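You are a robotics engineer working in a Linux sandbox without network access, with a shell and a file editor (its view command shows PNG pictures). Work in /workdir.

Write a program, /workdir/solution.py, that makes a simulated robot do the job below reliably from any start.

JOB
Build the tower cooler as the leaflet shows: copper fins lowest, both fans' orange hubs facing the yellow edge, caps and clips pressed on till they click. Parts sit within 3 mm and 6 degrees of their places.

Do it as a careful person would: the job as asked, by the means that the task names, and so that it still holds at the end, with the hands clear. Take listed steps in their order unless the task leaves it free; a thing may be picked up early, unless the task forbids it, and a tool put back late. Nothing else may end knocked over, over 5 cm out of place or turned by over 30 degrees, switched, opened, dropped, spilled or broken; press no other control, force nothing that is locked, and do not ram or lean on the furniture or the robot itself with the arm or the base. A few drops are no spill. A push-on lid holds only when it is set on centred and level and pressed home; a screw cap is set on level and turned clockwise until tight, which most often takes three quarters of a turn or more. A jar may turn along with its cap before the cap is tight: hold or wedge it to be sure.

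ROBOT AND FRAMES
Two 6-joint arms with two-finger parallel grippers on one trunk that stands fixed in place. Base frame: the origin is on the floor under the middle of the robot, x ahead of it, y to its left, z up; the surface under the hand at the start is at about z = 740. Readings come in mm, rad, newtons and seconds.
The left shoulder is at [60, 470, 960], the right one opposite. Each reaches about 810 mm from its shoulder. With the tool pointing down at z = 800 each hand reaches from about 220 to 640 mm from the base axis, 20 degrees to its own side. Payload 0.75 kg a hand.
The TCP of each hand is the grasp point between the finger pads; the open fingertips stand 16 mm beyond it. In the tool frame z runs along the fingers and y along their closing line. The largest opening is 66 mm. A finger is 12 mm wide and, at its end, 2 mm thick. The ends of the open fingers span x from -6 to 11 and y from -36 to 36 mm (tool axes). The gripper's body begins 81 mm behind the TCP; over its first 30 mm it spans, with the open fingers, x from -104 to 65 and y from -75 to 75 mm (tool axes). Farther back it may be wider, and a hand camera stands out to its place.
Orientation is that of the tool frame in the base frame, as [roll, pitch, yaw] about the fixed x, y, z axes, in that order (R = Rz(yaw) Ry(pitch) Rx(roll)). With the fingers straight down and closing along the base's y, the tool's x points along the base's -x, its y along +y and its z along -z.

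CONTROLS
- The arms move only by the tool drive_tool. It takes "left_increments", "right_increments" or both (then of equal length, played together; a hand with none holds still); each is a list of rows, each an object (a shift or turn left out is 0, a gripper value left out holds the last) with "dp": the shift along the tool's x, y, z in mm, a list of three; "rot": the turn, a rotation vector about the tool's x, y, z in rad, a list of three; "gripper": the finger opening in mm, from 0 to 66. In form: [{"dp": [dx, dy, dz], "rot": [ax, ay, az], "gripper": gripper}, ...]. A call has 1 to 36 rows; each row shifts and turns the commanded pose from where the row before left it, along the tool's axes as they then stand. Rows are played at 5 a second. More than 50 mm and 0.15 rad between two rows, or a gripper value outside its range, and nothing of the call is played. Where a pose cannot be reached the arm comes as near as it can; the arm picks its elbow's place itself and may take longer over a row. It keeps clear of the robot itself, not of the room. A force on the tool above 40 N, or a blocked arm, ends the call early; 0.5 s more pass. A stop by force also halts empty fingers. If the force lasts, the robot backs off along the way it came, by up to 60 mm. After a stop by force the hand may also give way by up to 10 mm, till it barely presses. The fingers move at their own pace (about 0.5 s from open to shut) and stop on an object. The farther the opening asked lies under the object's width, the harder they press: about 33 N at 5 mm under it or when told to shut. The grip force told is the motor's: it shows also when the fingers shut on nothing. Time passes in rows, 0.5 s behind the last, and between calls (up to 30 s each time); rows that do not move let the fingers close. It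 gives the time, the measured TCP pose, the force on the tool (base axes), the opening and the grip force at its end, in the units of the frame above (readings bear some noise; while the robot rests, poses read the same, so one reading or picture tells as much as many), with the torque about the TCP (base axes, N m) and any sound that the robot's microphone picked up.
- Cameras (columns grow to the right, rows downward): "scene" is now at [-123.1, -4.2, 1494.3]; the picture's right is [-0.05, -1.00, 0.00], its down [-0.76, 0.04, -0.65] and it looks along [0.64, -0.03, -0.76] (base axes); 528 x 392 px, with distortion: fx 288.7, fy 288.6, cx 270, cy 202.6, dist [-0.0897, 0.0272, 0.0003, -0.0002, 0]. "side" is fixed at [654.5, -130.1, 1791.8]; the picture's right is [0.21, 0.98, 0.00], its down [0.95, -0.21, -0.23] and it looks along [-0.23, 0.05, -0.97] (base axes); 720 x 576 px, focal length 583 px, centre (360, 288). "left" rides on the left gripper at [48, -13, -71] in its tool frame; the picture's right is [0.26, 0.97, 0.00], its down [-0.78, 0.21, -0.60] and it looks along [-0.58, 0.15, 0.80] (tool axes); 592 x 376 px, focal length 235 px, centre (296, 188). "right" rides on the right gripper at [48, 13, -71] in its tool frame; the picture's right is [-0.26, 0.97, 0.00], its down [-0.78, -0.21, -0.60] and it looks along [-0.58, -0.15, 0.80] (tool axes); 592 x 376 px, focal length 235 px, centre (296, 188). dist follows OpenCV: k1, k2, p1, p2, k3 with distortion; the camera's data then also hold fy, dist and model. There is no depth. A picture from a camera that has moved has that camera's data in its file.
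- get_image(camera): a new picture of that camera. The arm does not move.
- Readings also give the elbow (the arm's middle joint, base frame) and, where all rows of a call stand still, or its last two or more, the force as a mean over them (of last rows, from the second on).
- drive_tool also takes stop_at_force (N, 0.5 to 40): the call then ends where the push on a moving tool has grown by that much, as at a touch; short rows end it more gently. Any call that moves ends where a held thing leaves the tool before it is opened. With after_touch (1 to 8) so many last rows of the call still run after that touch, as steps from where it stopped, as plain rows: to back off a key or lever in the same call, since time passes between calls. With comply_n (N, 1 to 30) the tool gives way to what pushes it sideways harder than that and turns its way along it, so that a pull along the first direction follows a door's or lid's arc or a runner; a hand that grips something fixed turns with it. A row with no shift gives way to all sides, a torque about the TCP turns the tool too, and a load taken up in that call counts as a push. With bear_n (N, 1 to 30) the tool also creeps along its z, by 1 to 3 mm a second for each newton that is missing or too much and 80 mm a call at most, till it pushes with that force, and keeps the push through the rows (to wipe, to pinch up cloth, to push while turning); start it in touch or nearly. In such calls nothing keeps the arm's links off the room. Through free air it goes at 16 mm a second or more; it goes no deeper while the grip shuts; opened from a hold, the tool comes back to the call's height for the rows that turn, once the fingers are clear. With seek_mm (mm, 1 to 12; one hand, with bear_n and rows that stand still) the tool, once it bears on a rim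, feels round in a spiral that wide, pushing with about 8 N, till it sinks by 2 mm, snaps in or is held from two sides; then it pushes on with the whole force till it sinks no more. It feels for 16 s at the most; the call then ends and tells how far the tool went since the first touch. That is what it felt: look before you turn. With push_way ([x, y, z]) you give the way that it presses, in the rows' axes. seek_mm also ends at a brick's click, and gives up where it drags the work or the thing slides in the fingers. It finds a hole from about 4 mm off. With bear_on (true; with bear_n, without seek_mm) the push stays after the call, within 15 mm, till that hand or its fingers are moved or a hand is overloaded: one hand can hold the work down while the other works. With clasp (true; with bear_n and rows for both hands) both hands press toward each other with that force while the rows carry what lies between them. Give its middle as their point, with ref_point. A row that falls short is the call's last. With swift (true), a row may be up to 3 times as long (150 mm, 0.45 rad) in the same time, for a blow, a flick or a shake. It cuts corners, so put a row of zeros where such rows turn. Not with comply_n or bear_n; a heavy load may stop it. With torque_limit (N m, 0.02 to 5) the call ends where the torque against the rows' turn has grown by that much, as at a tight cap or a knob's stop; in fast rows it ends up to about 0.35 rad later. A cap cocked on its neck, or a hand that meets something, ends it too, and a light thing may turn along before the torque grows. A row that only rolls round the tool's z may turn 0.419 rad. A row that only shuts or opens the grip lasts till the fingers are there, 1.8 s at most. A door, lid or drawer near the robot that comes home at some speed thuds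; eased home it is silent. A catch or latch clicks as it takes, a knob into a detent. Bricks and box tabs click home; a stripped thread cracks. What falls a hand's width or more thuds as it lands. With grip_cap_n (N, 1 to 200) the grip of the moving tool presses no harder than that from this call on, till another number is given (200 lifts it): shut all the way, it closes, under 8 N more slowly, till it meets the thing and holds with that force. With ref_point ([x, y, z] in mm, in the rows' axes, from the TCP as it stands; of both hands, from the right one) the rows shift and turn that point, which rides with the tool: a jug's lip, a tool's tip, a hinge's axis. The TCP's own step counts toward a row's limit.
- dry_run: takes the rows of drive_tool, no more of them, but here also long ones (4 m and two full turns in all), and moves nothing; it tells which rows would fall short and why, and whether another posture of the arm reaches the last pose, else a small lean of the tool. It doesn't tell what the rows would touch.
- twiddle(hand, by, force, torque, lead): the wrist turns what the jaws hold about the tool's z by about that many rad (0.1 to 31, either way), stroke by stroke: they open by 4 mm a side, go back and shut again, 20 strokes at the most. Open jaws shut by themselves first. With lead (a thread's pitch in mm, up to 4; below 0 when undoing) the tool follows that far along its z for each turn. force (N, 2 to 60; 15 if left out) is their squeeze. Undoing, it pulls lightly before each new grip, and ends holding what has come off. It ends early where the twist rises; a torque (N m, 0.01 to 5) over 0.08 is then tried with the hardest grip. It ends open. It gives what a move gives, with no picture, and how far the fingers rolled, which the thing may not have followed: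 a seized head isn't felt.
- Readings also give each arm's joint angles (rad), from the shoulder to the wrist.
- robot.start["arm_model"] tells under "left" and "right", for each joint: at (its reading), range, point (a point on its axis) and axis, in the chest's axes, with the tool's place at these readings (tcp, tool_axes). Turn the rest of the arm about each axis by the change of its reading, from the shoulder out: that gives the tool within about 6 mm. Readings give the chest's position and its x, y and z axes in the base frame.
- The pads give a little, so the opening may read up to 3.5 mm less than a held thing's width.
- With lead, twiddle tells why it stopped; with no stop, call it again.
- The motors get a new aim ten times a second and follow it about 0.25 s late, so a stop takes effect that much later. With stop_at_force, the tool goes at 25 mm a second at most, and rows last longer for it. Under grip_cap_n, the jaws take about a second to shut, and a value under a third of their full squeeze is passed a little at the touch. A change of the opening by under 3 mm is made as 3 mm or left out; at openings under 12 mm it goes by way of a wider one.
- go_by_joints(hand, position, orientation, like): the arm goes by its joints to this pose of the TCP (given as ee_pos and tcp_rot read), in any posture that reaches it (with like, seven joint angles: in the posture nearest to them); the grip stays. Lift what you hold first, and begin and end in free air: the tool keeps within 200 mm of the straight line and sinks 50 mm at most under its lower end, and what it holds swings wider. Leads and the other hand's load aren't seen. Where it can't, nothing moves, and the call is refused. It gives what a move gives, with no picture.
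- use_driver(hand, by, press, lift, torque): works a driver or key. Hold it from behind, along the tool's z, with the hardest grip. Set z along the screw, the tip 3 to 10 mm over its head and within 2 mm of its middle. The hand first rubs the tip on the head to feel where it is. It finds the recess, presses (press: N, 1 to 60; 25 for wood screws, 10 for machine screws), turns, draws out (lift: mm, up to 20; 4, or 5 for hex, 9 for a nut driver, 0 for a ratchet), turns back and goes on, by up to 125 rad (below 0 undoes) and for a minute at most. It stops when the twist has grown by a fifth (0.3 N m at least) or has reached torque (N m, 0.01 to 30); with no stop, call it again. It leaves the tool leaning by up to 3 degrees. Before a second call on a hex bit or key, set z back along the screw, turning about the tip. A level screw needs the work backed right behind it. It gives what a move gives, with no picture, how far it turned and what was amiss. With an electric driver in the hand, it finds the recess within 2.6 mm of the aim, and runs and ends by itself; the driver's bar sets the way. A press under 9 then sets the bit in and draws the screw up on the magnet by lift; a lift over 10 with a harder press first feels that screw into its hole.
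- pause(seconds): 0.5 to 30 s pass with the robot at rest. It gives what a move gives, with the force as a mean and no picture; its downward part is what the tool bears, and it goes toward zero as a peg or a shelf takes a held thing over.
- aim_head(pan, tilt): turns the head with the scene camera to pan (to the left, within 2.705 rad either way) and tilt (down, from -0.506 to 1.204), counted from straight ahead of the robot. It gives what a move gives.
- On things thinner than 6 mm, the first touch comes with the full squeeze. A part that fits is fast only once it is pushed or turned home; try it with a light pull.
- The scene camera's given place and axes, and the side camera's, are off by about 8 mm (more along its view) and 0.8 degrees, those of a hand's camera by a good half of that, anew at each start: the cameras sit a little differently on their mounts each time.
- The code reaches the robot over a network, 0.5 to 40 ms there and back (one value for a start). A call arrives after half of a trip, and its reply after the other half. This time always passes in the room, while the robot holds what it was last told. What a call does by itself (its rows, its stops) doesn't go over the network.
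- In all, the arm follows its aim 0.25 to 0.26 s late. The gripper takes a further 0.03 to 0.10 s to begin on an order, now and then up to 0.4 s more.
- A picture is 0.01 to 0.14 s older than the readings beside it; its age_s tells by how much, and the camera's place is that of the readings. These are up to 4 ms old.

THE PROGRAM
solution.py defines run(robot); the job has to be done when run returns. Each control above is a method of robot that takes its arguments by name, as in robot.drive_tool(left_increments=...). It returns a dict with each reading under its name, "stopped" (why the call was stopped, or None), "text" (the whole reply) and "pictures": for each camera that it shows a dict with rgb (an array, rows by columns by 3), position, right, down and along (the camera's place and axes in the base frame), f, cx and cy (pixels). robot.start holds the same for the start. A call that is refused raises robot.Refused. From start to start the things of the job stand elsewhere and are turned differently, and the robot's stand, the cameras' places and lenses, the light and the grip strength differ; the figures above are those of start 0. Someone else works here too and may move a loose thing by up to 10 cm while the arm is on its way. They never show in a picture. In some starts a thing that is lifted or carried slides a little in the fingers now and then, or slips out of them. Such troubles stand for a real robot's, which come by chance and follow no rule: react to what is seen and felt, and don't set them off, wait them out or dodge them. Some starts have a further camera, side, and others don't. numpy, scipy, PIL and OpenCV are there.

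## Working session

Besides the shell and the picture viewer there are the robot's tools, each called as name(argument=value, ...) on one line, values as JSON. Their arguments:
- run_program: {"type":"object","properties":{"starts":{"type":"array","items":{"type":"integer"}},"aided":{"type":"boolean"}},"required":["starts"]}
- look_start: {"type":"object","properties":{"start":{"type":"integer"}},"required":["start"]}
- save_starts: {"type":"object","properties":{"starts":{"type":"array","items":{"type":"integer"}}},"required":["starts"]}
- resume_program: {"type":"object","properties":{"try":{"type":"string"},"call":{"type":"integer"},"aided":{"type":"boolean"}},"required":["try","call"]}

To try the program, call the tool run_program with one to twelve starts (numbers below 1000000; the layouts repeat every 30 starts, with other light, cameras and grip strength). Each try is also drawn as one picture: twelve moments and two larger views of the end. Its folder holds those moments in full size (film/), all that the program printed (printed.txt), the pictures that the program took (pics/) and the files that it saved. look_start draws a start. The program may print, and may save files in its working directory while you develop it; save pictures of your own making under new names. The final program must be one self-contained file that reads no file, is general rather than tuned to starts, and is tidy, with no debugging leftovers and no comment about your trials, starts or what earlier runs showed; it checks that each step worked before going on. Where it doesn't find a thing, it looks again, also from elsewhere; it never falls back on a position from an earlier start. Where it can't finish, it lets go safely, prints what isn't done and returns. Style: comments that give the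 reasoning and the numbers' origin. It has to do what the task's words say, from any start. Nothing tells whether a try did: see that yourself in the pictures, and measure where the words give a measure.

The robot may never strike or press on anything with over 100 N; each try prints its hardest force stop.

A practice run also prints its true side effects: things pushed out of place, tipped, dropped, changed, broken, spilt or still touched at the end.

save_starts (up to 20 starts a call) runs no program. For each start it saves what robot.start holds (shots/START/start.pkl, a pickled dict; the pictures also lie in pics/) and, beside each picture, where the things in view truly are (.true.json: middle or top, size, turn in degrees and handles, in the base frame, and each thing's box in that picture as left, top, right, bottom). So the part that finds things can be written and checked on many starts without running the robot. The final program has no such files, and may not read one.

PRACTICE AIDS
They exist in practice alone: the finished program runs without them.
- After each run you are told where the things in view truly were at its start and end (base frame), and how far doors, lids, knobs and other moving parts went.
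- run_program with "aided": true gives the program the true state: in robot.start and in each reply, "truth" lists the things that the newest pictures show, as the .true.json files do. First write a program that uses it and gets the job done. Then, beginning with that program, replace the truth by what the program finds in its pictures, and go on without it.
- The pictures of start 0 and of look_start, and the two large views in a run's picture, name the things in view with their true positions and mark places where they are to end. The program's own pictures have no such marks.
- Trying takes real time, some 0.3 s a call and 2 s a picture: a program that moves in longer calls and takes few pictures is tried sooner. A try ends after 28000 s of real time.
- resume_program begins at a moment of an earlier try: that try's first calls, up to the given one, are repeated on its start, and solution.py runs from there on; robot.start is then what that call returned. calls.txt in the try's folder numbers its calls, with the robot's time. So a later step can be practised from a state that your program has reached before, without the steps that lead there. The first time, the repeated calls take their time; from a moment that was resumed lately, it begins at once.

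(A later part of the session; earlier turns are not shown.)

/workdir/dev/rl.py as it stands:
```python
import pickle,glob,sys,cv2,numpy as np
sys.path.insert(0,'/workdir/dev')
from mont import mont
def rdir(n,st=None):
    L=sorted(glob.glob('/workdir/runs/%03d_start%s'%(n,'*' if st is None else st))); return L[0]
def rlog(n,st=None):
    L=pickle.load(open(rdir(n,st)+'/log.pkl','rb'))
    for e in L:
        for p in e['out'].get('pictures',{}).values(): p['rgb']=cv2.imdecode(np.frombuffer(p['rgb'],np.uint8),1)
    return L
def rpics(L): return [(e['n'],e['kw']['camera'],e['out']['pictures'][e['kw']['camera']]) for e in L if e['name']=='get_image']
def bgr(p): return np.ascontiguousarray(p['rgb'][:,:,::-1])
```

View /workdir/runs/027_start25/film.png

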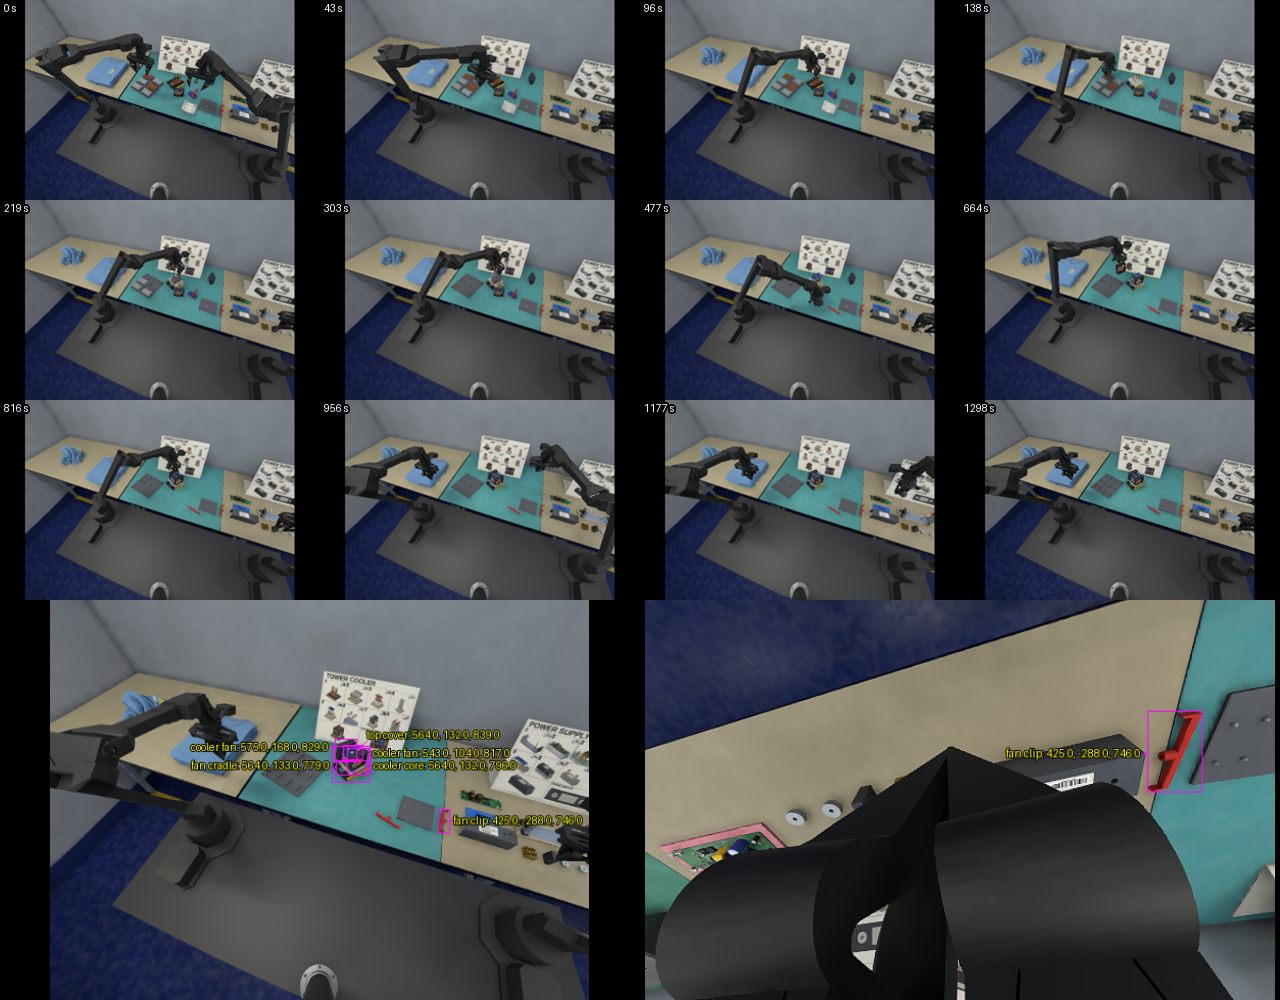

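```bash
cd /workdir && cat src/l_fitting.py
```

```text
# ======================================================================================
# Fitting a part to the tower.  The rods' pointed tips catch a hole from 1.5 mm off, and the
# pockets' sloping rims a fan from 2 mm off.  The arm gives by about 1 mm for each newton,
# so aiming some millimetres past a rim is a gentle way to feel whether the load got by it.
# ======================================================================================
NUDGES = [(0, 0), (0, 0), (1.3, 0), (-1.3, 0), (0, 1.3), (0, -1.3)]     # a fresh look first, then a little aside


class Fitter(Hauler):
    def vantage(self, arm, T, point):
        """The pose near T from which the camera, looking past the load, best fixes this point of the tower."""
        picture, best = copy.copy(arm.picture), (np.inf, T)
        lever = np.c_[np.eye(3), np.cross(np.eye(3), point)][:2]
        for aside in lattice((0, 25, 60, 100), (-75, -50, -25, 0, 25, 50, 75), (0, 30)):
            pose = shift(*aside[0] * unit(T[:3, 0] * (1, 1, 0)) + aside[1] * T[:3, 1] + aside[2] * UP) @ T
            if not arm.reaches(pose, 3):
                continue
            picture.camera = pose @ arm.mount
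            e = picture.edges_of(self.tower, self.core.pose, [(SHAPES[arm.load.kind], pose @ arm.grasp)])
            if len(e) > 40:
                J = picture.linearise(e, self.core.pose)[2]
                variance = inv(J.T @ (J * e[:, 13:]) / 9 + np.diag(np.array([10, 10, 1.5, 0.004, 0.004, 0.1]) ** -2.0))
                doubt = np.trace(lever @ variance @ lever.T) + (0.004 * norm(aside)) ** 2
                if doubt < best[0]:
                    best = doubt, pose
        print("   vantage %.2f" % np.sqrt(best[0]), offset(T, best[1])[:3])
        return best[1]

    def seated(self, arm, seat):
        """The hand's pose with its load on this seat."""
        return self.core.pose @ seat @ inv(arm.grasp)

    def height_over(self, arm, T):
        return (arm.pose @ arm.grasp - T @ arm.grasp)[2, 3]

    def take_aim(self, arm, seat, entry):
        """Look at the load and the tower from over the place where they first meet, `entry` above the seat."""
        self.other(arm).park()
        arm.travel(self.vantage(arm, shift(z=entry + 18) @ self.seated(arm, seat), seat[:3, 3] + entry * UP))
        picture = self.regard_load(arm)
        if not self.measure(picture, self.core, 10, (-4, 0, 4), [(SHAPES[arm.load.kind], arm.pose @ arm.grasp)], least=0.45):
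            raise self.lose(self.core)

    def hover(self, arm, T, entry):
        """Come down to just over `entry`.  Ever smaller steps keep the joints' friction on one side,
        so that each step can correct the last."""
        for height in (16, 11, 8, 6, 4.5, 3, 2):
            arm.move(shift(z=entry + height) @ T, pace=15)
            miss = (arm.pose @ arm.grasp - T @ arm.grasp)[:3, 3]
            if height <= 6 and norm(miss[:2]) < 0.5:
                break
        print("   hover h", height, "miss", miss - entry * UP)

    def sinks(self, arm, T, height, slack):
        """Lower the load to this height over pose T; whether it gets within `slack` of it."""
        arm.move(shift(z=height) @ T, pace=5 if self.height_over(arm, T) - height < 25 else 10, free=False)
        print("   sinks to %.1f: %.1f" % (height, self.height_over(arm, T)), (offset(T, arm.pose) * (1, 1, 0, 57, 57, 57))[[0, 1, 3, 4, 5]], arm.clicked)
        return self.height_over(arm, T) < height + slack

    def thread(self, arm, seat):
        """Slide a plate down the six rods."""
        entry = ROD_TOP - seat[2, 3]
        for nudge in NUDGES:
            self.take_aim(arm, seat, entry)
            T = self.seated(arm, seat @ shift(*nudge))
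            self.hover(arm, T, entry)
            if self.sinks(arm, T, entry - 9, 4.5) and (self.sinks(arm, T, -3, 6.5) or self.sinks(arm, T, -10, 13.5)):
                return
            arm.move(shift(z=entry + 18) @ T, pace=10)
        raise Trouble("the %s does not go onto the rods" % arm.load.kind)

    def stir(self, arm, T, force, radius):
        """Bear down from the present height over pose T and circle, which lets a load slide off a slope or a ledge."""
        T, k = shift(z=(arm.pose - T)[2, 3]) @ T, np.arange(13)
        places = radius * np.minimum(1, (12 - k) / 4)[:, None] * np.c_[np.cos(k * np.pi / 4), np.sin(k * np.pi / 4)]
        arm.follow([arm.joints_for(shift(*place) @ T) for place in places], free=False, press=force)

    def works_down(self, arm, T, force, radius, height):
        """Stir for as long as the load keeps sinking; whether it gets down to this height over pose T."""
        stalls = 0
        while stalls < 2:
            before = self.height_over(arm, T)
            self.stir(arm, T, force, radius + stalls)
            print("   stir %.1f -> %.1f" % (before, self.height_over(arm, T)), (arm.pose - T)[:2, 3], arm.reply[arm.side + "_force"], arm.clicked)
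            if self.height_over(arm, T) < height:
                return True
            stalls += before - self.height_over(arm, T) < 1
        return False

    def creep(self, arm, T, height):
        """Lower the load toward this height over pose T, in steps so small that a contact does not
        push the hand aside; how far above it the load stays."""
        before, now = np.inf, self.height_over(arm, T)
        while now > height + 1 and before - now > 0.8:
            arm.move(shift(z=max(now - 4, height - 1)) @ T, pace=5, free=False)
            before, now = now, self.height_over(arm, T)
        print("   hop %.1f" % now, (inv(self.core.pose) @ arm.pose @ arm.grasp)[:2, 3], arm.reply[arm.side + "_force"])
        return now - height

    def slot(self, arm, seat):
        """Lower a fan into its pocket.  It keeps clear of the packs, whose edges would catch it, steps
        inward to miss the pocket's rim, and then outward to miss the deck's edge."""
        def place(outward):
            return self.seated(arm, shift(along, (outward + aside) * np.sign(seat[1, 3])) @ seat)

        entry, rim = STACK_TOP - seat[2, 3], POCKET_DEPTH
        for tries in ([(0, 0), (0, 1.2), (1.5, 0), (-1.5, 0)], [(0, 0), (0, -1.2), (3, 0), (-3, 0)]):
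            along = aside = 0
            self.take_aim(arm, seat, entry)
            self.hover(arm, place(3.5), entry)
            for along, aside in tries if self.sinks(arm, place(3.5), entry - 10, 5) else ():
                self.hover(arm, place(2.5), rim)
                arm.move(shift(z=rim - 0.5) @ place(0.5), pace=5, free=False)
                if self.creep(arm, place(0.3), rim - 4) < 1.8:
                    arm.move(shift(z=rim - 4) @ place(1.8), free=False)
                    if self.creep(arm, place(1.8), 0) < 3 or self.works_down(arm, place(1.8), 4, 1.5, 3):
                        # A fan that rests on a corner swings in the fingers and only seems to sink.
                        self.regard_load(arm)
                        if lean(arm.pose @ arm.grasp) < 4 * DEG:
                            return
            arm.move(shift(z=entry + 18) @ place(3.5), pace=12)
        raise Trouble("the fan does not go into its pocket")

    def push(self, arm, T, forces):
        """Push straight down over pose T with each force in turn, until there is a click."""
        for force in forces:
            if arm.clicked or abs(arm.reply[arm.side + "_force"][2]) > 33:      # the robot stops itself at 40 N
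                break
            q = arm.joints_for(shift(z=(arm.pose - T)[2, 3]) @ T)
            lead = arm.strain(q, -force * UP)
            arm.drive([q - sag(q) + lead + np.clip(lead / 0.01, -1, 1) * PLAY] * 2)
            print("   push", force, (arm.pose - T)[:3, 3], arm.reply[arm.side + "_force"], arm.opening, arm.clicked)
        arm.relax()

    def snap_on(self, arm, seat):
        """Put a cap or a clip on its rod, and push as hard as the pads' friction allows."""
        entry = ROD_TOP - seat[2, 3]
        first = entry + 5 * (arm.load.kind == "clip")       # its legs meet the fans before that
        arm.clicked = False
        for nudge in NUDGES:
            self.take_aim(arm, seat, first)
            T = self.seated(arm, seat) @ shift(*nudge)
            self.hover(arm, T, first)
            self.sinks(arm, T, entry - 3, 0)
            # A cap that is pushed while it sits on the rod's point cocks; a clip is kept square by its legs.
            if self.works_down(arm, T, 3, 1.5, 3.5) or arm.clicked or arm.load.kind == "clip":
                self.push(arm, T, (6, 9, 12, 14))
                if arm.clicked or self.height_over(arm, T) < 4:
                    return
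            arm.move(shift(z=first + 18) @ T, pace=10)
        raise Trouble("the %s does not go onto its rod" % arm.load.kind)

    def press_home(self, arm, kind, seat):
        """Press on the top with the shut fingertips.  Their lower corner goes on the middle, or the part would cock."""
        pose, T = self.core.pose @ seat, self.seated(arm, seat)
        corner = min(carry(T, [TIP + (x, 0, 0.057 * x) for x in (-4.5, 4.5)]), key=lambda point: point[2])
        T = shift(*np.r_[pose[:2, 3], corners_of(kind, pose)[:, 2].max()] - corner) @ T
        self.other(arm).park()
        arm.travel(shift(z=22) @ T, grip=0)
        self.hover(arm, T, 3)
        arm.move(T, pace=4, free=False)
        self.push(arm, T, (6, 10, 14, 18, 22, 26, 30))
        arm.move(shift(z=22) @ T)

    def tug(self, arm, seat):
        """Grip the part on its rod and pull lightly; whether it is fast.  If not, push it on afresh."""
        T = self.core.pose @ seat @ inv(arm.held)
        arm.move(shift(z=25) @ T, grip=arm.hold.width + 9)
        self.hover(arm, T, 0)
        arm.move(shift(z=0.5) @ T, free=False)
        arm.set_grip(0)
        T = arm.pose
        arm.move(shift(z=5.5) @ T, pace=3, free=False)
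        rise = (arm.pose - T)[2, 3]
        print("   tug", rise, arm.opening, arm.reply[arm.side + "_force"])
        if rise > 2.5:
            self.works_down(arm, T, 3, 1, 2)
        self.push(arm, T, (6, 9, 12, 14))
        arm.set_grip(arm.hold.width + 9)
        arm.move(shift(z=25) @ T)
        return rise < 2

    def views_of_seat(self, arm, kind, seat):
        """Pictures of a seat: from where the hand has let go, and then from the sides.  Only its face shows how a fan stands."""
        pose = self.core.pose @ seat
        arm.travel(arm.drawn_in(shift(z=ROD_TOP - seat[2, 3] + 20) @ self.seated(arm, seat)), floor=TABLE + ROD_TOP + 18)
        if kind != "fan":
            yield self.look(arm)
        inward = heading(self.core.pose, 1) + np.pi * (seat[1, 3] > 0)
        for aside in (0, 0.7, -0.7):
            looker = min(self.arms, key=lambda arm: abs(wrap(inward + aside - np.arctan2(*(pose[:2, 3] - arm.shoulder[:2])[::-1]))))
            yield self.view(looker, corners_of(kind, pose).mean(0), 190, inward + aside)

    def over_seat(self, arm, kind, seat):
        """Look for a part on its seat, above it, or (a fan) with one end on the pocket's wall; its pose, or None."""
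        places = [shift(z=rise) for rise in np.arange(0, POCKET_DEPTH + 4 if kind == "fan" else ROD_TOP - seat[2, 3] + 4, 5)]
        if kind == "fan":
            places += [shift(end * x, 0, 7) @ turn(y=-end * swing * DEG) for end in (-1, 1) for x, swing in ((3, 6), (5, 11), (12, 11), (22, 13))]
        for picture in filter(None, self.views_of_seat(arm, kind, seat)):
            self.measure(picture, self.core, 8, (0,), [(SHAPES[kind], self.core.pose @ seat)])
            home = self.core.pose @ seat
            fits = [picture.fit(SHAPES[kind], home @ place, (2, 1.5, 2.5, 0.03, 0.03, 0.02), screens=[(self.tower, self.core.pose)]) for place in places]
            fit = max(fits, key=lambda fit: fit.share + 0.1 * (fit is fits[0]))
            print("   over_seat", kind, round(fit.share, 2), round(fit.seen), fits.index(fit), offset(home, fit.pose) * (1, 1, 1, 57, 57, 57))
            if fit.share > 0.55 and (fit.pose - home)[2, 3] > -5:       # lower down it would be the layer below
                return fit.pose
        return None
```

```bash
cd /workdir && cat src/h_bench.py; cat dev/rel.py | head -30
```

```text
# Views that cover the bench: (x, y, the way the camera looks).  The second set looks from other
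# sides, for what the first one missed.
VIEWS = [{"right": [(300, -110, 0.2), (420, -110, 0.2), (540, -110, 0.2), (670, -110, 0.2), (670, -380, 0.2), (540, -380, 0.2),
                    (420, -380, 0.2), (300, -380, 0.2), (400, -270, 1.7), (450, -80, 1.7), (520, -380, -1.2)],
          "left": [(300, 170, -0.2), (420, 170, -0.2), (540, 170, -0.2), (620, 60, -0.2), (400, 20, -1.8), (430, 250, 1.0)]},
         {"right": [(x, y, yaw) for y, yaw in ((-480, -1.0), (-330, 1.2), (-180, -0.6), (-30, 1.2)) for x in (290, 430, 570, 690)],
          "left": [(x, y, yaw) for y, yaw in ((300, -1.2), (120, 0.6)) for x in (300, 450, 600)]}]
CELL = BENCH[1, 0] - BENCH[0, 0]
GRID = len(set(BENCH[:, 1])), len(set(BENCH[:, 0]))
NOWHERE = np.zeros(GRID, bool)


def cells(points):
    """Row and column of the bench's grid under each point."""
    index = np.clip(np.rint((points[..., 1::-1] - BENCH[0, 1::-1]) / CELL), 0, np.subtract(GRID, 1)).astype(int)
    return index[..., 0], index[..., 1]


def corners_of(kind, pose):
    return carry(pose, np.vstack([corners for _, _, corners in SHAPES[kind].solids]))


def footprint(kind, pose, margin=0.0):
    """The grid cells under a part."""
    mask = np.zeros(GRID, np.uint8)
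    cv2.fillConvexPoly(mask, cv2.convexHull(np.array(cells(corners_of(kind, pose))[::-1], np.int32).T.copy()), 1)
    return cv2.dilate(mask, cv2.getStructuringElement(cv2.MORPH_ELLIPSE, (2 * round(margin / CELL) + 1,) * 2)) > 0


def middle(part):
    corners = corners_of(part.kind, part.pose)
    return (corners.min(0) + corners.max(0)) / 2


def believed(stays):
    """The best attested stays of each kind.  Larger parts go first, and what would stand
    inside one of them is some detail of it."""
    chosen = []
    for kind, count in COUNTS.items():
        taken = np.zeros(GRID, bool)
        for part in chosen:
            if part.kind != "cover" or kind == "fan":
                taken |= footprint(part.kind, part.pose, 20 if kind == "fan" and part.kind in ("copper", "aluminium") else 0)
        candidates = [s for s in stays if s.kind == kind and (kind == "clip" or not taken[cells(middle(s))])]
        chosen += sorted(candidates, key=lambda s: -s.evidence)[:count]
    return chosen


class Bench:
    """The parts that are still loose, the tower, and where the mat is bare."""

    def __init__(self, robot):
        self.arms = [Arm(robot, "left"), Arm(robot, "right")]
        self.loose = []
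        self.lost = []                  # parts that are not where they were
        self.core = None
        self.sited = False              # whether the core stands where it is to be built on
        self.built = []                 # (kind, pose on the core) of what has been put on
        self.tower = SHAPES["core"]
        self.mat = np.zeros(GRID, bool)

    def other(self, arm):
        return self.arms[arm is self.arms[0]]

    def shape_of(self, part):
        return self.tower if part is self.core else SHAPES[part.kind]

    def standing(self, but=None):
        return [part for part in self.loose + [self.core] if part not in (None, but)]

    def add_to_tower(self, kind, seat):
        """The more play a part has on the tower, the less its edges say about where the rods are."""
        self.built.append((kind, seat))
        self.tower = Shape().add(self.tower).add(SHAPES[kind], seat, {"cap": 1.0, "cover": 0.5, "cradle": 0.5}.get(kind, 0.1))

    def take_away(self, part):
        """What lay with bare mat all round it leaves bare mat."""
        self.loose.remove(part)
        under = footprint(part.kind, part.pose, 12 if part.kind == "fan" else 8)
        around = footprint(part.kind, part.pose, 20) & ~under
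        for other in self.standing():
            around &= ~footprint(other.kind, other.pose, 8)
        if around.any() and self.mat[around].mean() > 0.85:
            self.mat |= under

    def lose(self, part):
        """Note that a part has to be looked for; returns the trouble to be raised."""
        if part in self.loose:
            self.take_away(part)
        self.lost.append(part)
        return Trouble("the %s is not where it was" % part.kind)

    def note_mat(self, picture):
        pixels = picture.project(BENCH + TABLE * UP)
        bare = cv2.erode(colours(picture)["mat"].astype(np.uint8), np.ones((2, 2), np.uint8))
        self.mat |= (picture.shows(pixels) & (picture.at(bare, pixels) > 0)).reshape(GRID)

    def look(self, arm):
        picture = arm.look()
        self.note_mat(picture)
        return picture

    def view(self, arm, target, distance, yaw=None):
        """A picture of a place, or None if the arm cannot get one."""
        pose = arm.viewpoint(np.asarray(target, float), distance, yaw)
        if pose is not None and arm.load is None:
            self.other(arm).park()
            arm.travel(pose, grip=0)
            return arm.look()

    def nearest_arm(self, place):
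        return min(self.arms, key=lambda arm: (arm.load is not None, norm(place - arm.shoulder)))

    def closer_views(self, part, k):
        """Two views from either side of a part; the larger k, the more from the side."""
        place = middle(part)
        arm = self.nearest_arm(place)
        if part.kind == "fan" and k:        # its faces show best at the wide picture's ends
            outward = np.arctan2(*(place - arm.shoulder)[1::-1])
            return [(arm, place + side * (60 + 30 * k) * part.pose[:3, 1], 250, outward + wrap(heading(part.pose) - outward, np.pi)) for side in (-1, 1)]
        return [(arm, place + side * 50 * part.pose[:3, 1], 260, side * (0.4 + 0.5 * k)) for side in (-1, 1)]

    def wide_views(self, views):
        return [(arm, (x, y, TABLE), 370, yaw) for arm in self.arms[::-1] for x, y, yaw in views[arm.side]]

    # ---- finding everything
    def survey(self):
        """Look over the whole bench, and again closely at whatever stays doubtful."""
        pictures, sightings = [], []

        def take(views):
            for picture in filter(None, (self.view(*view) for view in views)):
                pictures.append(copy.copy(picture))     # without the large maps that are made next
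                sightings.extend(Sighting(picture, kind, fit) for kind, fit in parts_in(picture) + caps_in(picture))
            return believed(reconciled(self.arms, sightings))

        for views in VIEWS:
            parts = take(self.wide_views(views))
            for k in range(3):
                closer = [view for part in parts if part.doubtful for view in self.closer_views(part, k)]
                parts = take(closer) if closer else parts
            if len(parts) == sum(COUNTS.values()) and not any(part.doubtful for part in parts):
                break
        while pictures:
            picture = pictures.pop()
            picture.camera = picture.arm.pose_at(picture.q) @ picture.arm.mount
            self.note_mat(picture)
        for part in parts:
            print("   survey", part.kind, part.pose[:3, 3], round(lean(part.pose) / DEG), round(part.evidence, 2), round(part.hub, 2))
            part.settle()
            if part.kind == "cap" and any(p.kind == "cover" and footprint(p.kind, p.pose)[cells(middle(part))] for p in parts):
                part.pose = level(part.pose, TABLE + PLATE)
        # What has not been seen is searched for one by one, beginning in the middle of the bench.
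        self.lost = [Stay(kind, shift(450, -100, TABLE)) for kind in COUNTS for _ in range(COUNTS[kind] - sum(p.kind == kind for p in parts))]
        self.core = next(part for part in parts + self.lost if part.kind == "core")
        self.loose = [part for part in parts if part is not self.core]

    # ---- finding one part again
    def strays(self, picture, part):
        """Sightings of this part's kind that no known part accounts for."""
        kind, others = part.kind, self.standing(part)

        def unknown(fit):
            place = corners_of(kind, fit.pose).mean(0)
            return not any(norm(corners_of(kind, p.pose).mean(0) - place) < 14 if p.kind == kind else
                           self.shape_of(p).depth(carry(inv(p.pose), place[None]))[0] > 0 for p in others)

        if kind == "cap":       # a sighting does not tell its height, so the known caps are blanked out
            for pose in [p.pose for p in others if p.kind == kind] + [self.core.pose @ seat for k, seat in self.built if k == kind]:
                picture.blind |= picture.outline(SHAPES[kind], pose, 2)
            fits = [fit for _, fit in caps_in(picture)]
        else:
            fits = ([fit for _, fit in parts_in(picture, [kind]) if unknown(fit)]
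                    or [fit for _, fit in parts_in(picture, [kind], True) if unknown(fit)])
        return [Sighting(picture, kind, fit) for fit in fits]

    def examine(self, part, sighting):
        """Whether further views bear out this sighting of a lost part; if so it gets its new pose."""
        stay = Stay(part.kind, sighting.pose, [sighting])
        stay.flat = False
        for k in range(3):
            for picture in filter(None, (self.view(*view) for view in self.closer_views(stay, k))):
                misses = [(norm(picture.project(s.pose[:3, 3]) - picture.project(stay.pose[:3, 3])), s) for s in self.strays(picture, part)]
                stay.sightings += [s for miss, s in sorted(misses, key=lambda item: item[0])[:1] if miss < 25]
                adjust([], [stay])
            print("   examine", part.kind, stay.pose[:3, 3], round(lean(stay.pose) / DEG), len(stay.sightings), round(stay.evidence, 2))
            if len(stay.sightings) <= k + 1 and stay.evidence < 0.6:
                return False
            if not stay.doubtful:
                break
        stay.settle()
        part.pose, part.flat, part.rest = stay.pose, stay.flat, stay.rest
        return True

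    def find_again(self, part, everywhere=True):
        """Look for a lost part, first around its last place; whether it was found."""
        last, tried = part.pose[:3, 3] * (1, 1, 0) + TABLE * UP, []
        views = [(self.nearest_arm(last), last, 340, yaw) for yaw in (None, 1.0, -1.0)]
        views += [view for more in VIEWS if everywhere for view in self.wide_views(more)]
        for picture in filter(None, (self.view(*view) for view in views)):
            self.note_mat(picture)
            if part is self.core and self.built:        # its colours are covered up by now
                if self.measure(picture, part, 110, range(-40, 41, 10), least=0.6):
                    return True
                continue
            for sighting in self.strays(picture, part):
                if sum(norm(sighting.pose[:2, 3] - place) < 20 for place in tried) < 2:
                    tried.append(sighting.pose[:2, 3])
                    if self.examine(part, sighting):
                        self.loose += [part] * (part is not self.core)
                        return True
        return False

    # ---- finding one part exactly
    def measure(self, picture, part, reach, turns=(0,), screens=(), least=0.5):
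        """Update a part's pose from a picture, if at least this share of its edges is found."""
        screens = list(screens) + [(self.shape_of(p), p.pose) for p in self.standing(part) if norm(p.pose[:3, 3] - part.pose[:3, 3]) < 160]
        if part.kind == "cap":
            fit = cap_near(picture, part.pose, reach)
        else:
            start, spread = part.resting(), (10, 10, 1.5, 0.004, 0.004, 0.1) if part.flat else (10, 10, 2.5, 0.025, 0.025, 0.1)
            fit = picture.find(self.shape_of(part), [turned(start, a * DEG) for a in turns], reach, prior_in(inv(start)[:3, :3], spread), screens)
        print("   measure", part.kind, round(fit.share, 2), round(fit.seen), offset(part.pose, fit.pose) * (1, 1, 1, 57, 57, 57),
              "" if part.kind == "cap" else painted(picture, PAINT[part.kind], fit.pose)[:, 0])
        if fit.share > least:
            part.pose = fit.pose
        return fit.share > least
"""rel.py run st kind from to : true pose of nearest part of kind relative to the core, per call"""
import sys; sys.path.insert(0,'/workdir/dev')
from rl import *
n,st,name,a,b=int(sys.argv[1]),int(sys.argv[2]),sys.argv[3],int(sys.argv[4]),int(sys.argv[5])
L=pickle.load(open(rdir(n,st)+'/log.pkl','rb')); core=None
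for e in L:
    T=e['out'].get('truth') or []
    core=next((t for t in T if t['name']=='cooler core'),core)
    if not a<=e['n']<=b or e['name']=='get_image' or core is None: continue
    c,s=np.cos(np.radians(core['yaw'])),np.sin(np.radians(core['yaw'])); out=[]
    h='left' if 'left_increments' in e['kw'] else 'right'
    for t in T:
        d=np.array(t['centre'])-core['centre']
        if name in t['name'] and np.hypot(*d[:2])<60: out.append('(%.1f %.1f z%.1f yaw %.1f tilt %.1f foot %.1f)'%(c*d[0]+s*d[1],-s*d[0]+c*d[1],t['centre'][2]-740,(t['yaw']-core['yaw']+90)%180-90,t['tilt'],t['foot_top_z'][0]-740))
    print(e['n'],h[0],'F',e['out'][h+'_force'],*out)
```

```bash
cd /workdir && python dev/rel.py 27 25 "cooler fan" 478 700 | cut -c1-170 | awk 'NR%3==0' | head -70; grep -A200 "STEP 13" runs/027_start25/debug.txt | awk '$1>590' | cut -c1-150 | head -60
```

```text
480 l F [1.0, 0.1, 1.8] (0.1 -35.8 z77.0 yaw 0.0 tilt 0.0 foot 37.0) (0.5 35.0 z88.0 yaw -1.0 tilt 0.0 foot 47.0)
484 l F [-4.3, 1.1, 0.2] (0.1 -35.8 z77.0 yaw -1.0 tilt 0.0 foot 37.0) (0.5 35.0 z77.0 yaw -1.0 tilt 0.0 foot 37.0)
488 l F [5.8, -2.5, 0.9] (0.1 -35.8 z77.0 yaw -1.0 tilt 0.0 foot 37.0) (0.5 35.0 z77.0 yaw -1.0 tilt 0.0 foot 37.0)
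493 l F [5.3, -3.3, -0.8] (0.1 -35.8 z77.0 yaw -1.0 tilt 0.0 foot 37.0) (0.5 35.0 z77.0 yaw -1.0 tilt 0.0 foot 37.0)
496 l F [-0.3, 0.0, -3.3] (0.1 -35.8 z77.0 yaw 0.0 tilt 0.0 foot 37.0) (-1.5 36.0 z96.0 yaw 0.0 tilt 0.0 foot 56.0)
500 l F [6.9, -4.0, 1.6] (0.1 -35.8 z77.0 yaw 0.0 tilt 0.0 foot 37.0) (0.5 35.0 z83.0 yaw 0.0 tilt 9.0 foot 37.0)
505 l F [-6.6, 3.9, -1.3] (0.1 -35.8 z77.0 yaw 0.0 tilt 0.0 foot 37.0) (0.5 35.0 z83.0 yaw 0.0 tilt 9.0 foot 37.0)
509 l F [-3.7, 2.5, 0.7] (0.1 -35.8 z77.0 yaw 0.0 tilt 0.0 foot 37.0) (0.5 35.0 z83.0 yaw 0.0 tilt 9.0 foot 37.0)
512 l F [0.0, 0.8, -2.2] (0.1 -35.8 z77.0 yaw 0.0 tilt 0.0 foot 37.0) (-0.9 35.2 z105.0 yaw 0.0 tilt 10.0 foot 59.0)
517 l F [-3.9, 1.8, 0.0] (0.1 -35.8 z77.0 yaw 0.0 tilt 0.0 foot 37.0) (-0.1 35.8 z154.0 yaw -1.0 tilt 1.0 foot 114.0)
520 l F [0.7, -0.7, -0.2] (0.1 -35.8 z77.0 yaw 0.0 tilt 0.0 foot 37.0) (0.2 37.2 z148.0 yaw -1.0 tilt 0.0 foot 108.0)
523 l F [-2.1, 0.8, -0.1] (0.1 -35.8 z77.0 yaw 0.0 tilt 0.0 foot 37.0) (-1.0 38.8 z133.0 yaw -1.0 tilt 0.0 foot 92.0)
526 l F [-2.4, 1.0, 0.2] (0.1 -35.8 z77.0 yaw 0.0 tilt 0.0 foot 37.0) (-0.9 35.2 z100.0 yaw -1.0 tilt 0.0 foot 60.0)
529 l F [0.4, -1.2, 0.6] (0.1 -35.8 z77.0 yaw 0.0 tilt 0.0 foot 37.0) (-1.5 36.0 z94.0 yaw -1.0 tilt 0.0 foot 53.0)
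532 l F [0.7, -0.1, -0.3] (0.1 -35.8 z77.0 yaw 0.0 tilt 0.0 foot 37.0) (1.3 35.6 z90.0 yaw -1.0 tilt 1.0 foot 50.0)
535 l F [-1.3, -0.1, 2.1] (0.1 -35.8 z78.0 yaw -1.0 tilt 0.0 foot 37.0) (1.3 35.6 z88.0 yaw -1.0 tilt 0.0 foot 48.0)
539 l F [0.4, 0.2, -1.8] (0.1 -35.8 z77.0 yaw -1.0 tilt 0.0 foot 37.0) (-0.1 35.8 z77.0 yaw -1.0 tilt 0.0 foot 37.0)
544 l F [-5.6, 4.4, 0.3] (0.1 -35.8 z77.0 yaw -1.0 tilt 0.0 foot 37.0) (-0.1 35.8 z77.0 yaw -1.0 tilt 0.0 foot 37.0)
548 l F [1.3, -0.2, 1.1] (0.1 -35.8 z77.0 yaw -1.0 tilt 0.0 foot 37.0) (-0.1 35.8 z77.0 yaw -1.0 tilt 0.0 foot 37.0)
551 l F [0.0, -0.4, -2.1] (0.1 -35.8 z77.0 yaw -1.0 tilt 0.0 foot 37.0) (-1.7 34.6 z98.0 yaw 0.0 tilt 0.0 foot 58.0)
556 l F [-1.6, 1.1, 0.2] (0.1 -35.8 z77.0 yaw -1.0 tilt 0.0 foot 37.0) (0.4 38.6 z156.0 yaw 0.0 tilt 0.0 foot 116.0)
559 l F [8.1, -3.2, -0.9] (0.1 -35.8 z77.0 yaw -1.0 tilt 0.0 foot 37.0) (-1.0 38.8 z145.0 yaw 0.0 tilt 0.0 foot 105.0)
562 l F [2.0, -0.5, 0.4] (0.1 -35.8 z77.0 yaw -1.0 tilt 0.0 foot 37.0) (0.8 36.4 z136.0 yaw -1.0 tilt 0.0 foot 95.0)
565 l F [0.8, -1.0, 0.6] (0.1 -35.8 z77.0 yaw -1.0 tilt 0.0 foot 37.0) (-0.1 35.8 z99.0 yaw -1.0 tilt 1.0 foot 59.0)
568 l F [1.4, 0.3, 1.0] (0.1 -35.8 z77.0 yaw -1.0 tilt 0.0 foot 37.0) (0.5 35.0 z88.0 yaw -1.0 tilt 0.0 foot 48.0)
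571 l F [1.5, -0.9, 1.2] (-0.5 -35.0 z77.0 yaw -1.0 tilt 0.0 foot 37.0) (-0.1 35.8 z80.0 yaw -1.0 tilt 0.0 foot 40.0)
575 l F [0.6, 0.2, -2.1] (-0.5 -35.0 z77.0 yaw -1.0 tilt 0.0 foot 37.0) (0.5 35.0 z77.0 yaw -1.0 tilt 0.0 foot 37.0)
580 l F [-5.9, 3.8, 0.0] (-0.5 -35.0 z77.0 yaw -1.0 tilt 0.0 foot 37.0) (0.5 35.0 z77.0 yaw -1.0 tilt 0.0 foot 37.0)
584 l F [1.1, -0.3, 0.5] (-0.5 -35.0 z77.0 yaw -1.0 tilt 0.0 foot 37.0) (0.5 35.0 z77.0 yaw -1.0 tilt 0.0 foot 37.0)
587 l F [-0.1, -1.0, -2.2] (-0.5 -35.0 z77.0 yaw -1.0 tilt 0.0 foot 37.0) (-1.1 33.8 z98.0 yaw -1.0 tilt 1.0 foot 58.0)
592 l F [1.3, -0.3, 1.7] (-0.5 -35.0 z77.0 yaw -1.0 tilt 0.0 foot 37.0) (1.8 38.4 z157.0 yaw 0.0 tilt 0.0 foot 117.0)
595 l F [0.3, 0.0, -1.8] (-0.5 -35.0 z77.0 yaw -1.0 tilt 0.0 foot 37.0) (-1.0 38.8 z149.0 yaw -1.0 tilt 1.0 foot 108.0)
598 l F [0.1, 0.0, 0.0] (-0.5 -35.0 z77.0 yaw -1.0 tilt 0.0 foot 37.0) (0.2 37.2 z135.0 yaw -1.0 tilt 0.0 foot 95.0)
601 l F [-2.4, 0.6, 0.7] (-0.5 -35.0 z77.0 yaw -1.0 tilt 0.0 foot 37.0) (-1.5 36.0 z98.0 yaw -1.0 tilt 1.0 foot 57.0)
604 l F [0.7, -0.4, 0.0] (-0.5 -35.0 z77.0 yaw -1.0 tilt 0.0 foot 37.0) (0.8 36.4 z95.0 yaw -1.0 tilt 0.0 foot 55.0)
607 l F [1.9, -0.6, 0.3] (-0.5 -35.0 z77.0 yaw -1.0 tilt 0.0 foot 37.0) (-0.9 35.2 z88.0 yaw -1.0 tilt 0.0 foot 48.0)
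610 l F [-0.1, 0.6, -0.2] (-0.5 -35.0 z77.0 yaw -1.0 tilt 0.0 foot 37.0) (-0.1 35.8 z82.0 yaw -1.0 tilt 0.0 foot 42.0)
614 l F [1.2, -0.2, 0.7] (-0.5 -35.0 z77.0 yaw -1.0 tilt 0.0 foot 37.0) (-0.1 35.8 z77.0 yaw -1.0 tilt 0.0 foot 37.0)
618 l F [5.1, -2.5, 0.5] (-0.5 -35.0 z77.0 yaw -1.0 tilt 0.0 foot 37.0) (-0.1 35.8 z77.0 yaw -1.0 tilt 0.0 foot 37.0)
623 l F [6.8, -3.3, -0.1] (-0.5 -35.0 z77.0 yaw -1.0 tilt 0.0 foot 37.0) (-0.1 35.8 z77.0 yaw -1.0 tilt 0.0 foot 37.0)
626 l F [0.7, 0.3, -2.8] (-0.5 -35.0 z77.0 yaw -1.0 tilt 0.0 foot 37.0) (-3.1 34.9 z99.0 yaw -1.0 tilt 1.0 foot 58.0)
631 l F [4.1, -2.8, 0.3] (-0.5 -35.0 z77.0 yaw -1.0 tilt 0.0 foot 37.0) (0.8 36.4 z155.0 yaw 0.0 tilt 0.0 foot 115.0)
634 l F [3.3, -1.0, -1.0] (-0.5 -35.0 z77.0 yaw -1.0 tilt 0.0 foot 37.0) (0.2 37.2 z136.0 yaw -1.0 tilt 2.0 foot 94.0)
637 l F [-1.1, 0.5, 0.2] (-0.5 -35.0 z77.0 yaw -1.0 tilt 0.0 foot 37.0) (-1.5 36.0 z96.0 yaw -1.0 tilt 3.0 foot 54.0)
640 l F [-4.6, 3.2, -0.6] (-0.5 -35.0 z77.0 yaw -1.0 tilt 0.0 foot 37.0) (-3.7 35.7 z89.0 yaw -1.0 tilt 3.0 foot 47.0)
643 l F [-1.0, 1.0, 0.3] (-0.5 -35.0 z77.0 yaw -1.0 tilt 0.0 foot 37.0) (-0.1 35.8 z84.0 yaw -1.0 tilt 1.0 foot 43.0)
646 l F [0.8, -1.0, 0.3] (-0.5 -35.0 z77.0 yaw -1.0 tilt 0.0 foot 37.0) (-0.1 35.8 z83.0 yaw -1.0 tilt 1.0 foot 42.0)
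650 l F [0.2, -0.2, -1.4] (-0.5 -35.0 z77.0 yaw 0.0 tilt 0.0 foot 37.0) (-0.9 35.2 z77.0 yaw -1.0 tilt 0.0 foot 37.0)
655 l F [-6.1, 4.2, -1.0] (-0.5 -35.0 z77.0 yaw 0.0 tilt 0.0 foot 37.0) (-0.9 35.2 z77.0 yaw -1.0 tilt 0.0 foot 37.0)
659 l F [6.2, -4.2, 1.4] (-0.5 -35.0 z77.0 yaw 0.0 tilt 0.0 foot 37.0) (-0.9 35.2 z77.0 yaw -1.0 tilt 0.0 foot 37.0)
663 l F [-2.0, 1.3, -0.8] (-0.5 -35.0 z77.0 yaw -1.0 tilt 0.0 foot 37.0) (-12.3 35.6 z89.0 yaw 0.0 tilt 7.0 foot 45.0)
667 l F [-6.0, 3.7, -2.5] (-0.5 -35.0 z77.0 yaw -1.0 tilt 0.0 foot 37.0) (-12.3 35.6 z89.0 yaw 0.0 tilt 7.0 foot 45.0)
673 l F [6.2, -3.2, 1.2] (-0.5 -35.0 z77.0 yaw -1.0 tilt 0.0 foot 37.0) (-12.3 35.6 z89.0 yaw 0.0 tilt 7.0 foot 45.0)
679 l F [-5.4, 4.3, -1.4] (-0.5 -35.0 z77.0 yaw -1.0 tilt 0.0 foot 37.0) (-12.3 35.6 z89.0 yaw 0.0 tilt 7.0 foot 45.0)
685 l F [2.3, -2.3, -0.3] (-0.5 -35.0 z77.0 yaw -1.0 tilt 0.0 foot 37.0) (-12.3 35.6 z89.0 yaw 0.0 tilt 7.0 foot 45.0)
690 l F [-5.3, 2.7, -1.8] (-0.5 -35.0 z77.0 yaw -1.0 tilt 0.0 foot 37.0) (-12.3 35.6 z89.0 yaw 0.0 tilt 7.0 foot 45.0)
696 l F [6.1, -2.9, 0.5] (-0.5 -35.0 z77.0 yaw -1.0 tilt 0.0 foot 37.0) (-12.3 35.6 z89.0 yaw 0.0 tilt 7.0 foot 45.0)
 597    hover h 2 miss [0.11 0.25 1.9 ]
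 598    sinks to 55.7: 56.5 [-15.56  -1.48   0.15  -0.14   0.17] True
 605    hover h 2 miss [0.86 0.82 1.48]
 607    hop 9.7 [-0.54 36.19] [1.9, -0.6, 0.3]
 612    hop -0.2 [ 0.19 36.8 ] [0.9, -0.2, 0.6]
 613    load fan 0.89 100 [-0.25 -0.24  0.36 -0.12  0.06 -0.04]
 617    measure core 0.76 446 [ 0.13 -0.05 -0.39 -0.02 -0.22 -0.08] [0.   0.07 0.58]
 617    over_seat fan 0.8 81 0 [-2.03  1.44  4.75  0.02  0.31 -0.78]
 619    measure fan 0.86 155 [-0.1  -0.86 -4.86  0.32  1.69  0.87] [1.   0.54]
 621    measure fan 0.78 108 [-3.07 -1.13  3.69 -0.77 -1.03  0.14] [0.91 0.62]
 625    pick fan left pitch 15 skew 0 miss [-0.3   0.17 -1.32] width 24.1 25 33.1
 627    load fan 0.57 98 [-0.93  0.26 -0.24  0.56  0.1  -1.1 ]
 627    LOAD fan 0.86 113 [ 3.55  0.85 -3.35  0.69 -0.08 -0.04]
 627    vantage 1.03 [ 58.01  49.7  -15.31]
 629    load fan 0.95 117 [ 1.01  1.13 -0.47  0.75 -0.49 -0.01]
 629    measure core 0.71 538 [ 0.12 -0.07  0.36 -0.03  0.22  0.05] [0.33 0.14 0.5 ]
 633    hover h 6 miss [-0.27  0.31  1.8 ]
 634    sinks to 55.7: 60.6 [-15.44  -1.73  -0.14  -0.17  -0.09] True
 641    hover h 2 miss [-0.06 -0.08  1.27]
 643    hop 8.6 [ 0.5  37.13] [-1.0, 1.0, 0.3]
 646    hop 8.0 [ 1.51 37.18] [0.8, -1.0, 0.3]
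 647    stir 8.0 -> 1.5 [-0.26  0.81] [-2.7, 1.0, 1.7] True
 648    load fan 0.82 109 [-2.16 -2.06 -0.7  -1.08  1.14  0.29]
 652    measure core 0.75 438 [-0.12 -0.01 -0.34 -0.01 -0.2  -0.07] [0.   0.07 0.58]
 652    over_seat fan 0.82 85 0 [-2.65  1.33  5.47  0.13  0.25 -0.95]
 654    measure fan 0.77 186 [-7.91  0.14  0.    1.2   5.09  1.77] [0.91 0.58]
 656    measure fan 0.76 121 [ 3.78 -1.57 -0.38 -0.82 -3.9  -0.57] [0.93 0.65]
 660    pick fan left pitch 15 skew 0 miss [-0.7  -0.07  1.48] width 24.1 25 32.7
 662    load fan 0.57 100 [ 0.87 -0.58 -0.56 -0.06  0.07 -0.6 ]
 662    LOAD fan 0.75 119 [ 6.94 -0.64 -3.44 -0.23 -3.52 -0.18]
 662    LOAD fan 0.84 118 [ 6.38 -0.06 -3.85  0.06 -1.41  0.31]
 662    vantage 1.01 [ 58.36  49.88 -13.93]
 663 Once more, as the left arm stopped in row 6 (left hand): the held thing left the tool.
 670    examine fan [522.16 155.67 730.51] 20 1 0.12
 678    examine fan [534.78 175.43 737.56] 18 3 0.65
 682    examine fan [534.72 175.37 738.06] 18 4 0.75
 686    examine fan [534.72 175.37 738.06] 18 4 0.75
 688    measure fan 0.47 138 [-14.13   0.57  -0.97   0.22   0.1   -0.03] [0.52 0.68]
 688 Once more, as the fan is not where it was.
 699    examine fan [564.36 188.13 755.25] 18 1 0.12
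 708    examine fan [ 384.77 -143.79  746.81] 5 1 0.2
 714    examine fan [ 464.31 -149.59  747.6 ] 6 1 0.11
 721    examine fan [568.94  51.06 749.59] 27 1 0.15
 730    examine fan [ 475.53 -205.41  730.48] 10 2 0.69
 734    examine fan [ 475.53 -205.41  730.48] 10 2 0.69
 738    examine fan [ 475.53 -205.41  730.48] 10 2 0.69
 740    measure fan 0.53 186 [-2.63  7.28  0.86 -0.56 -2.2  -0.76] [0.86 0.5 ]
 742    measure fan 0.38 186 [ 0.01  6.04 -1.24  1.58  1.21  0.07] [0.86 0.53]
 742 Once more, as the fan is not where it was.
 751    examine fan [ 435.78 -231.71  733.48] 2 1 0.11
 761    examine fan [ 411.96 -119.2   751.15] 7 1 0.17
 765    examine fan [ 385.65 -147.17  734.92] 5 1 0.14
 771    examine fan [ 461.8  -150.66  757.61] 7 1 0.12
 778    examine fan [569.02  50.75 750.77] 27 1 0.2
 787    examine fan [ 475.03 -205.62  736.16] 9 1 0.39
 791    examine fan [ 476.82 -178.21  740.99] 3 1 0.11
 797    examine fan [ 381.39 -203.57  745.88] 2 1 0.22
 803    examine fan [ 380.12 -199.42  749.31] 27 1 0.17
 811    examine fan [241.49 -82.94 737.7 ] 27 1 0.2
 815    examine fan [ 483.17 -150.57  747.63] 12 1 0.17
```

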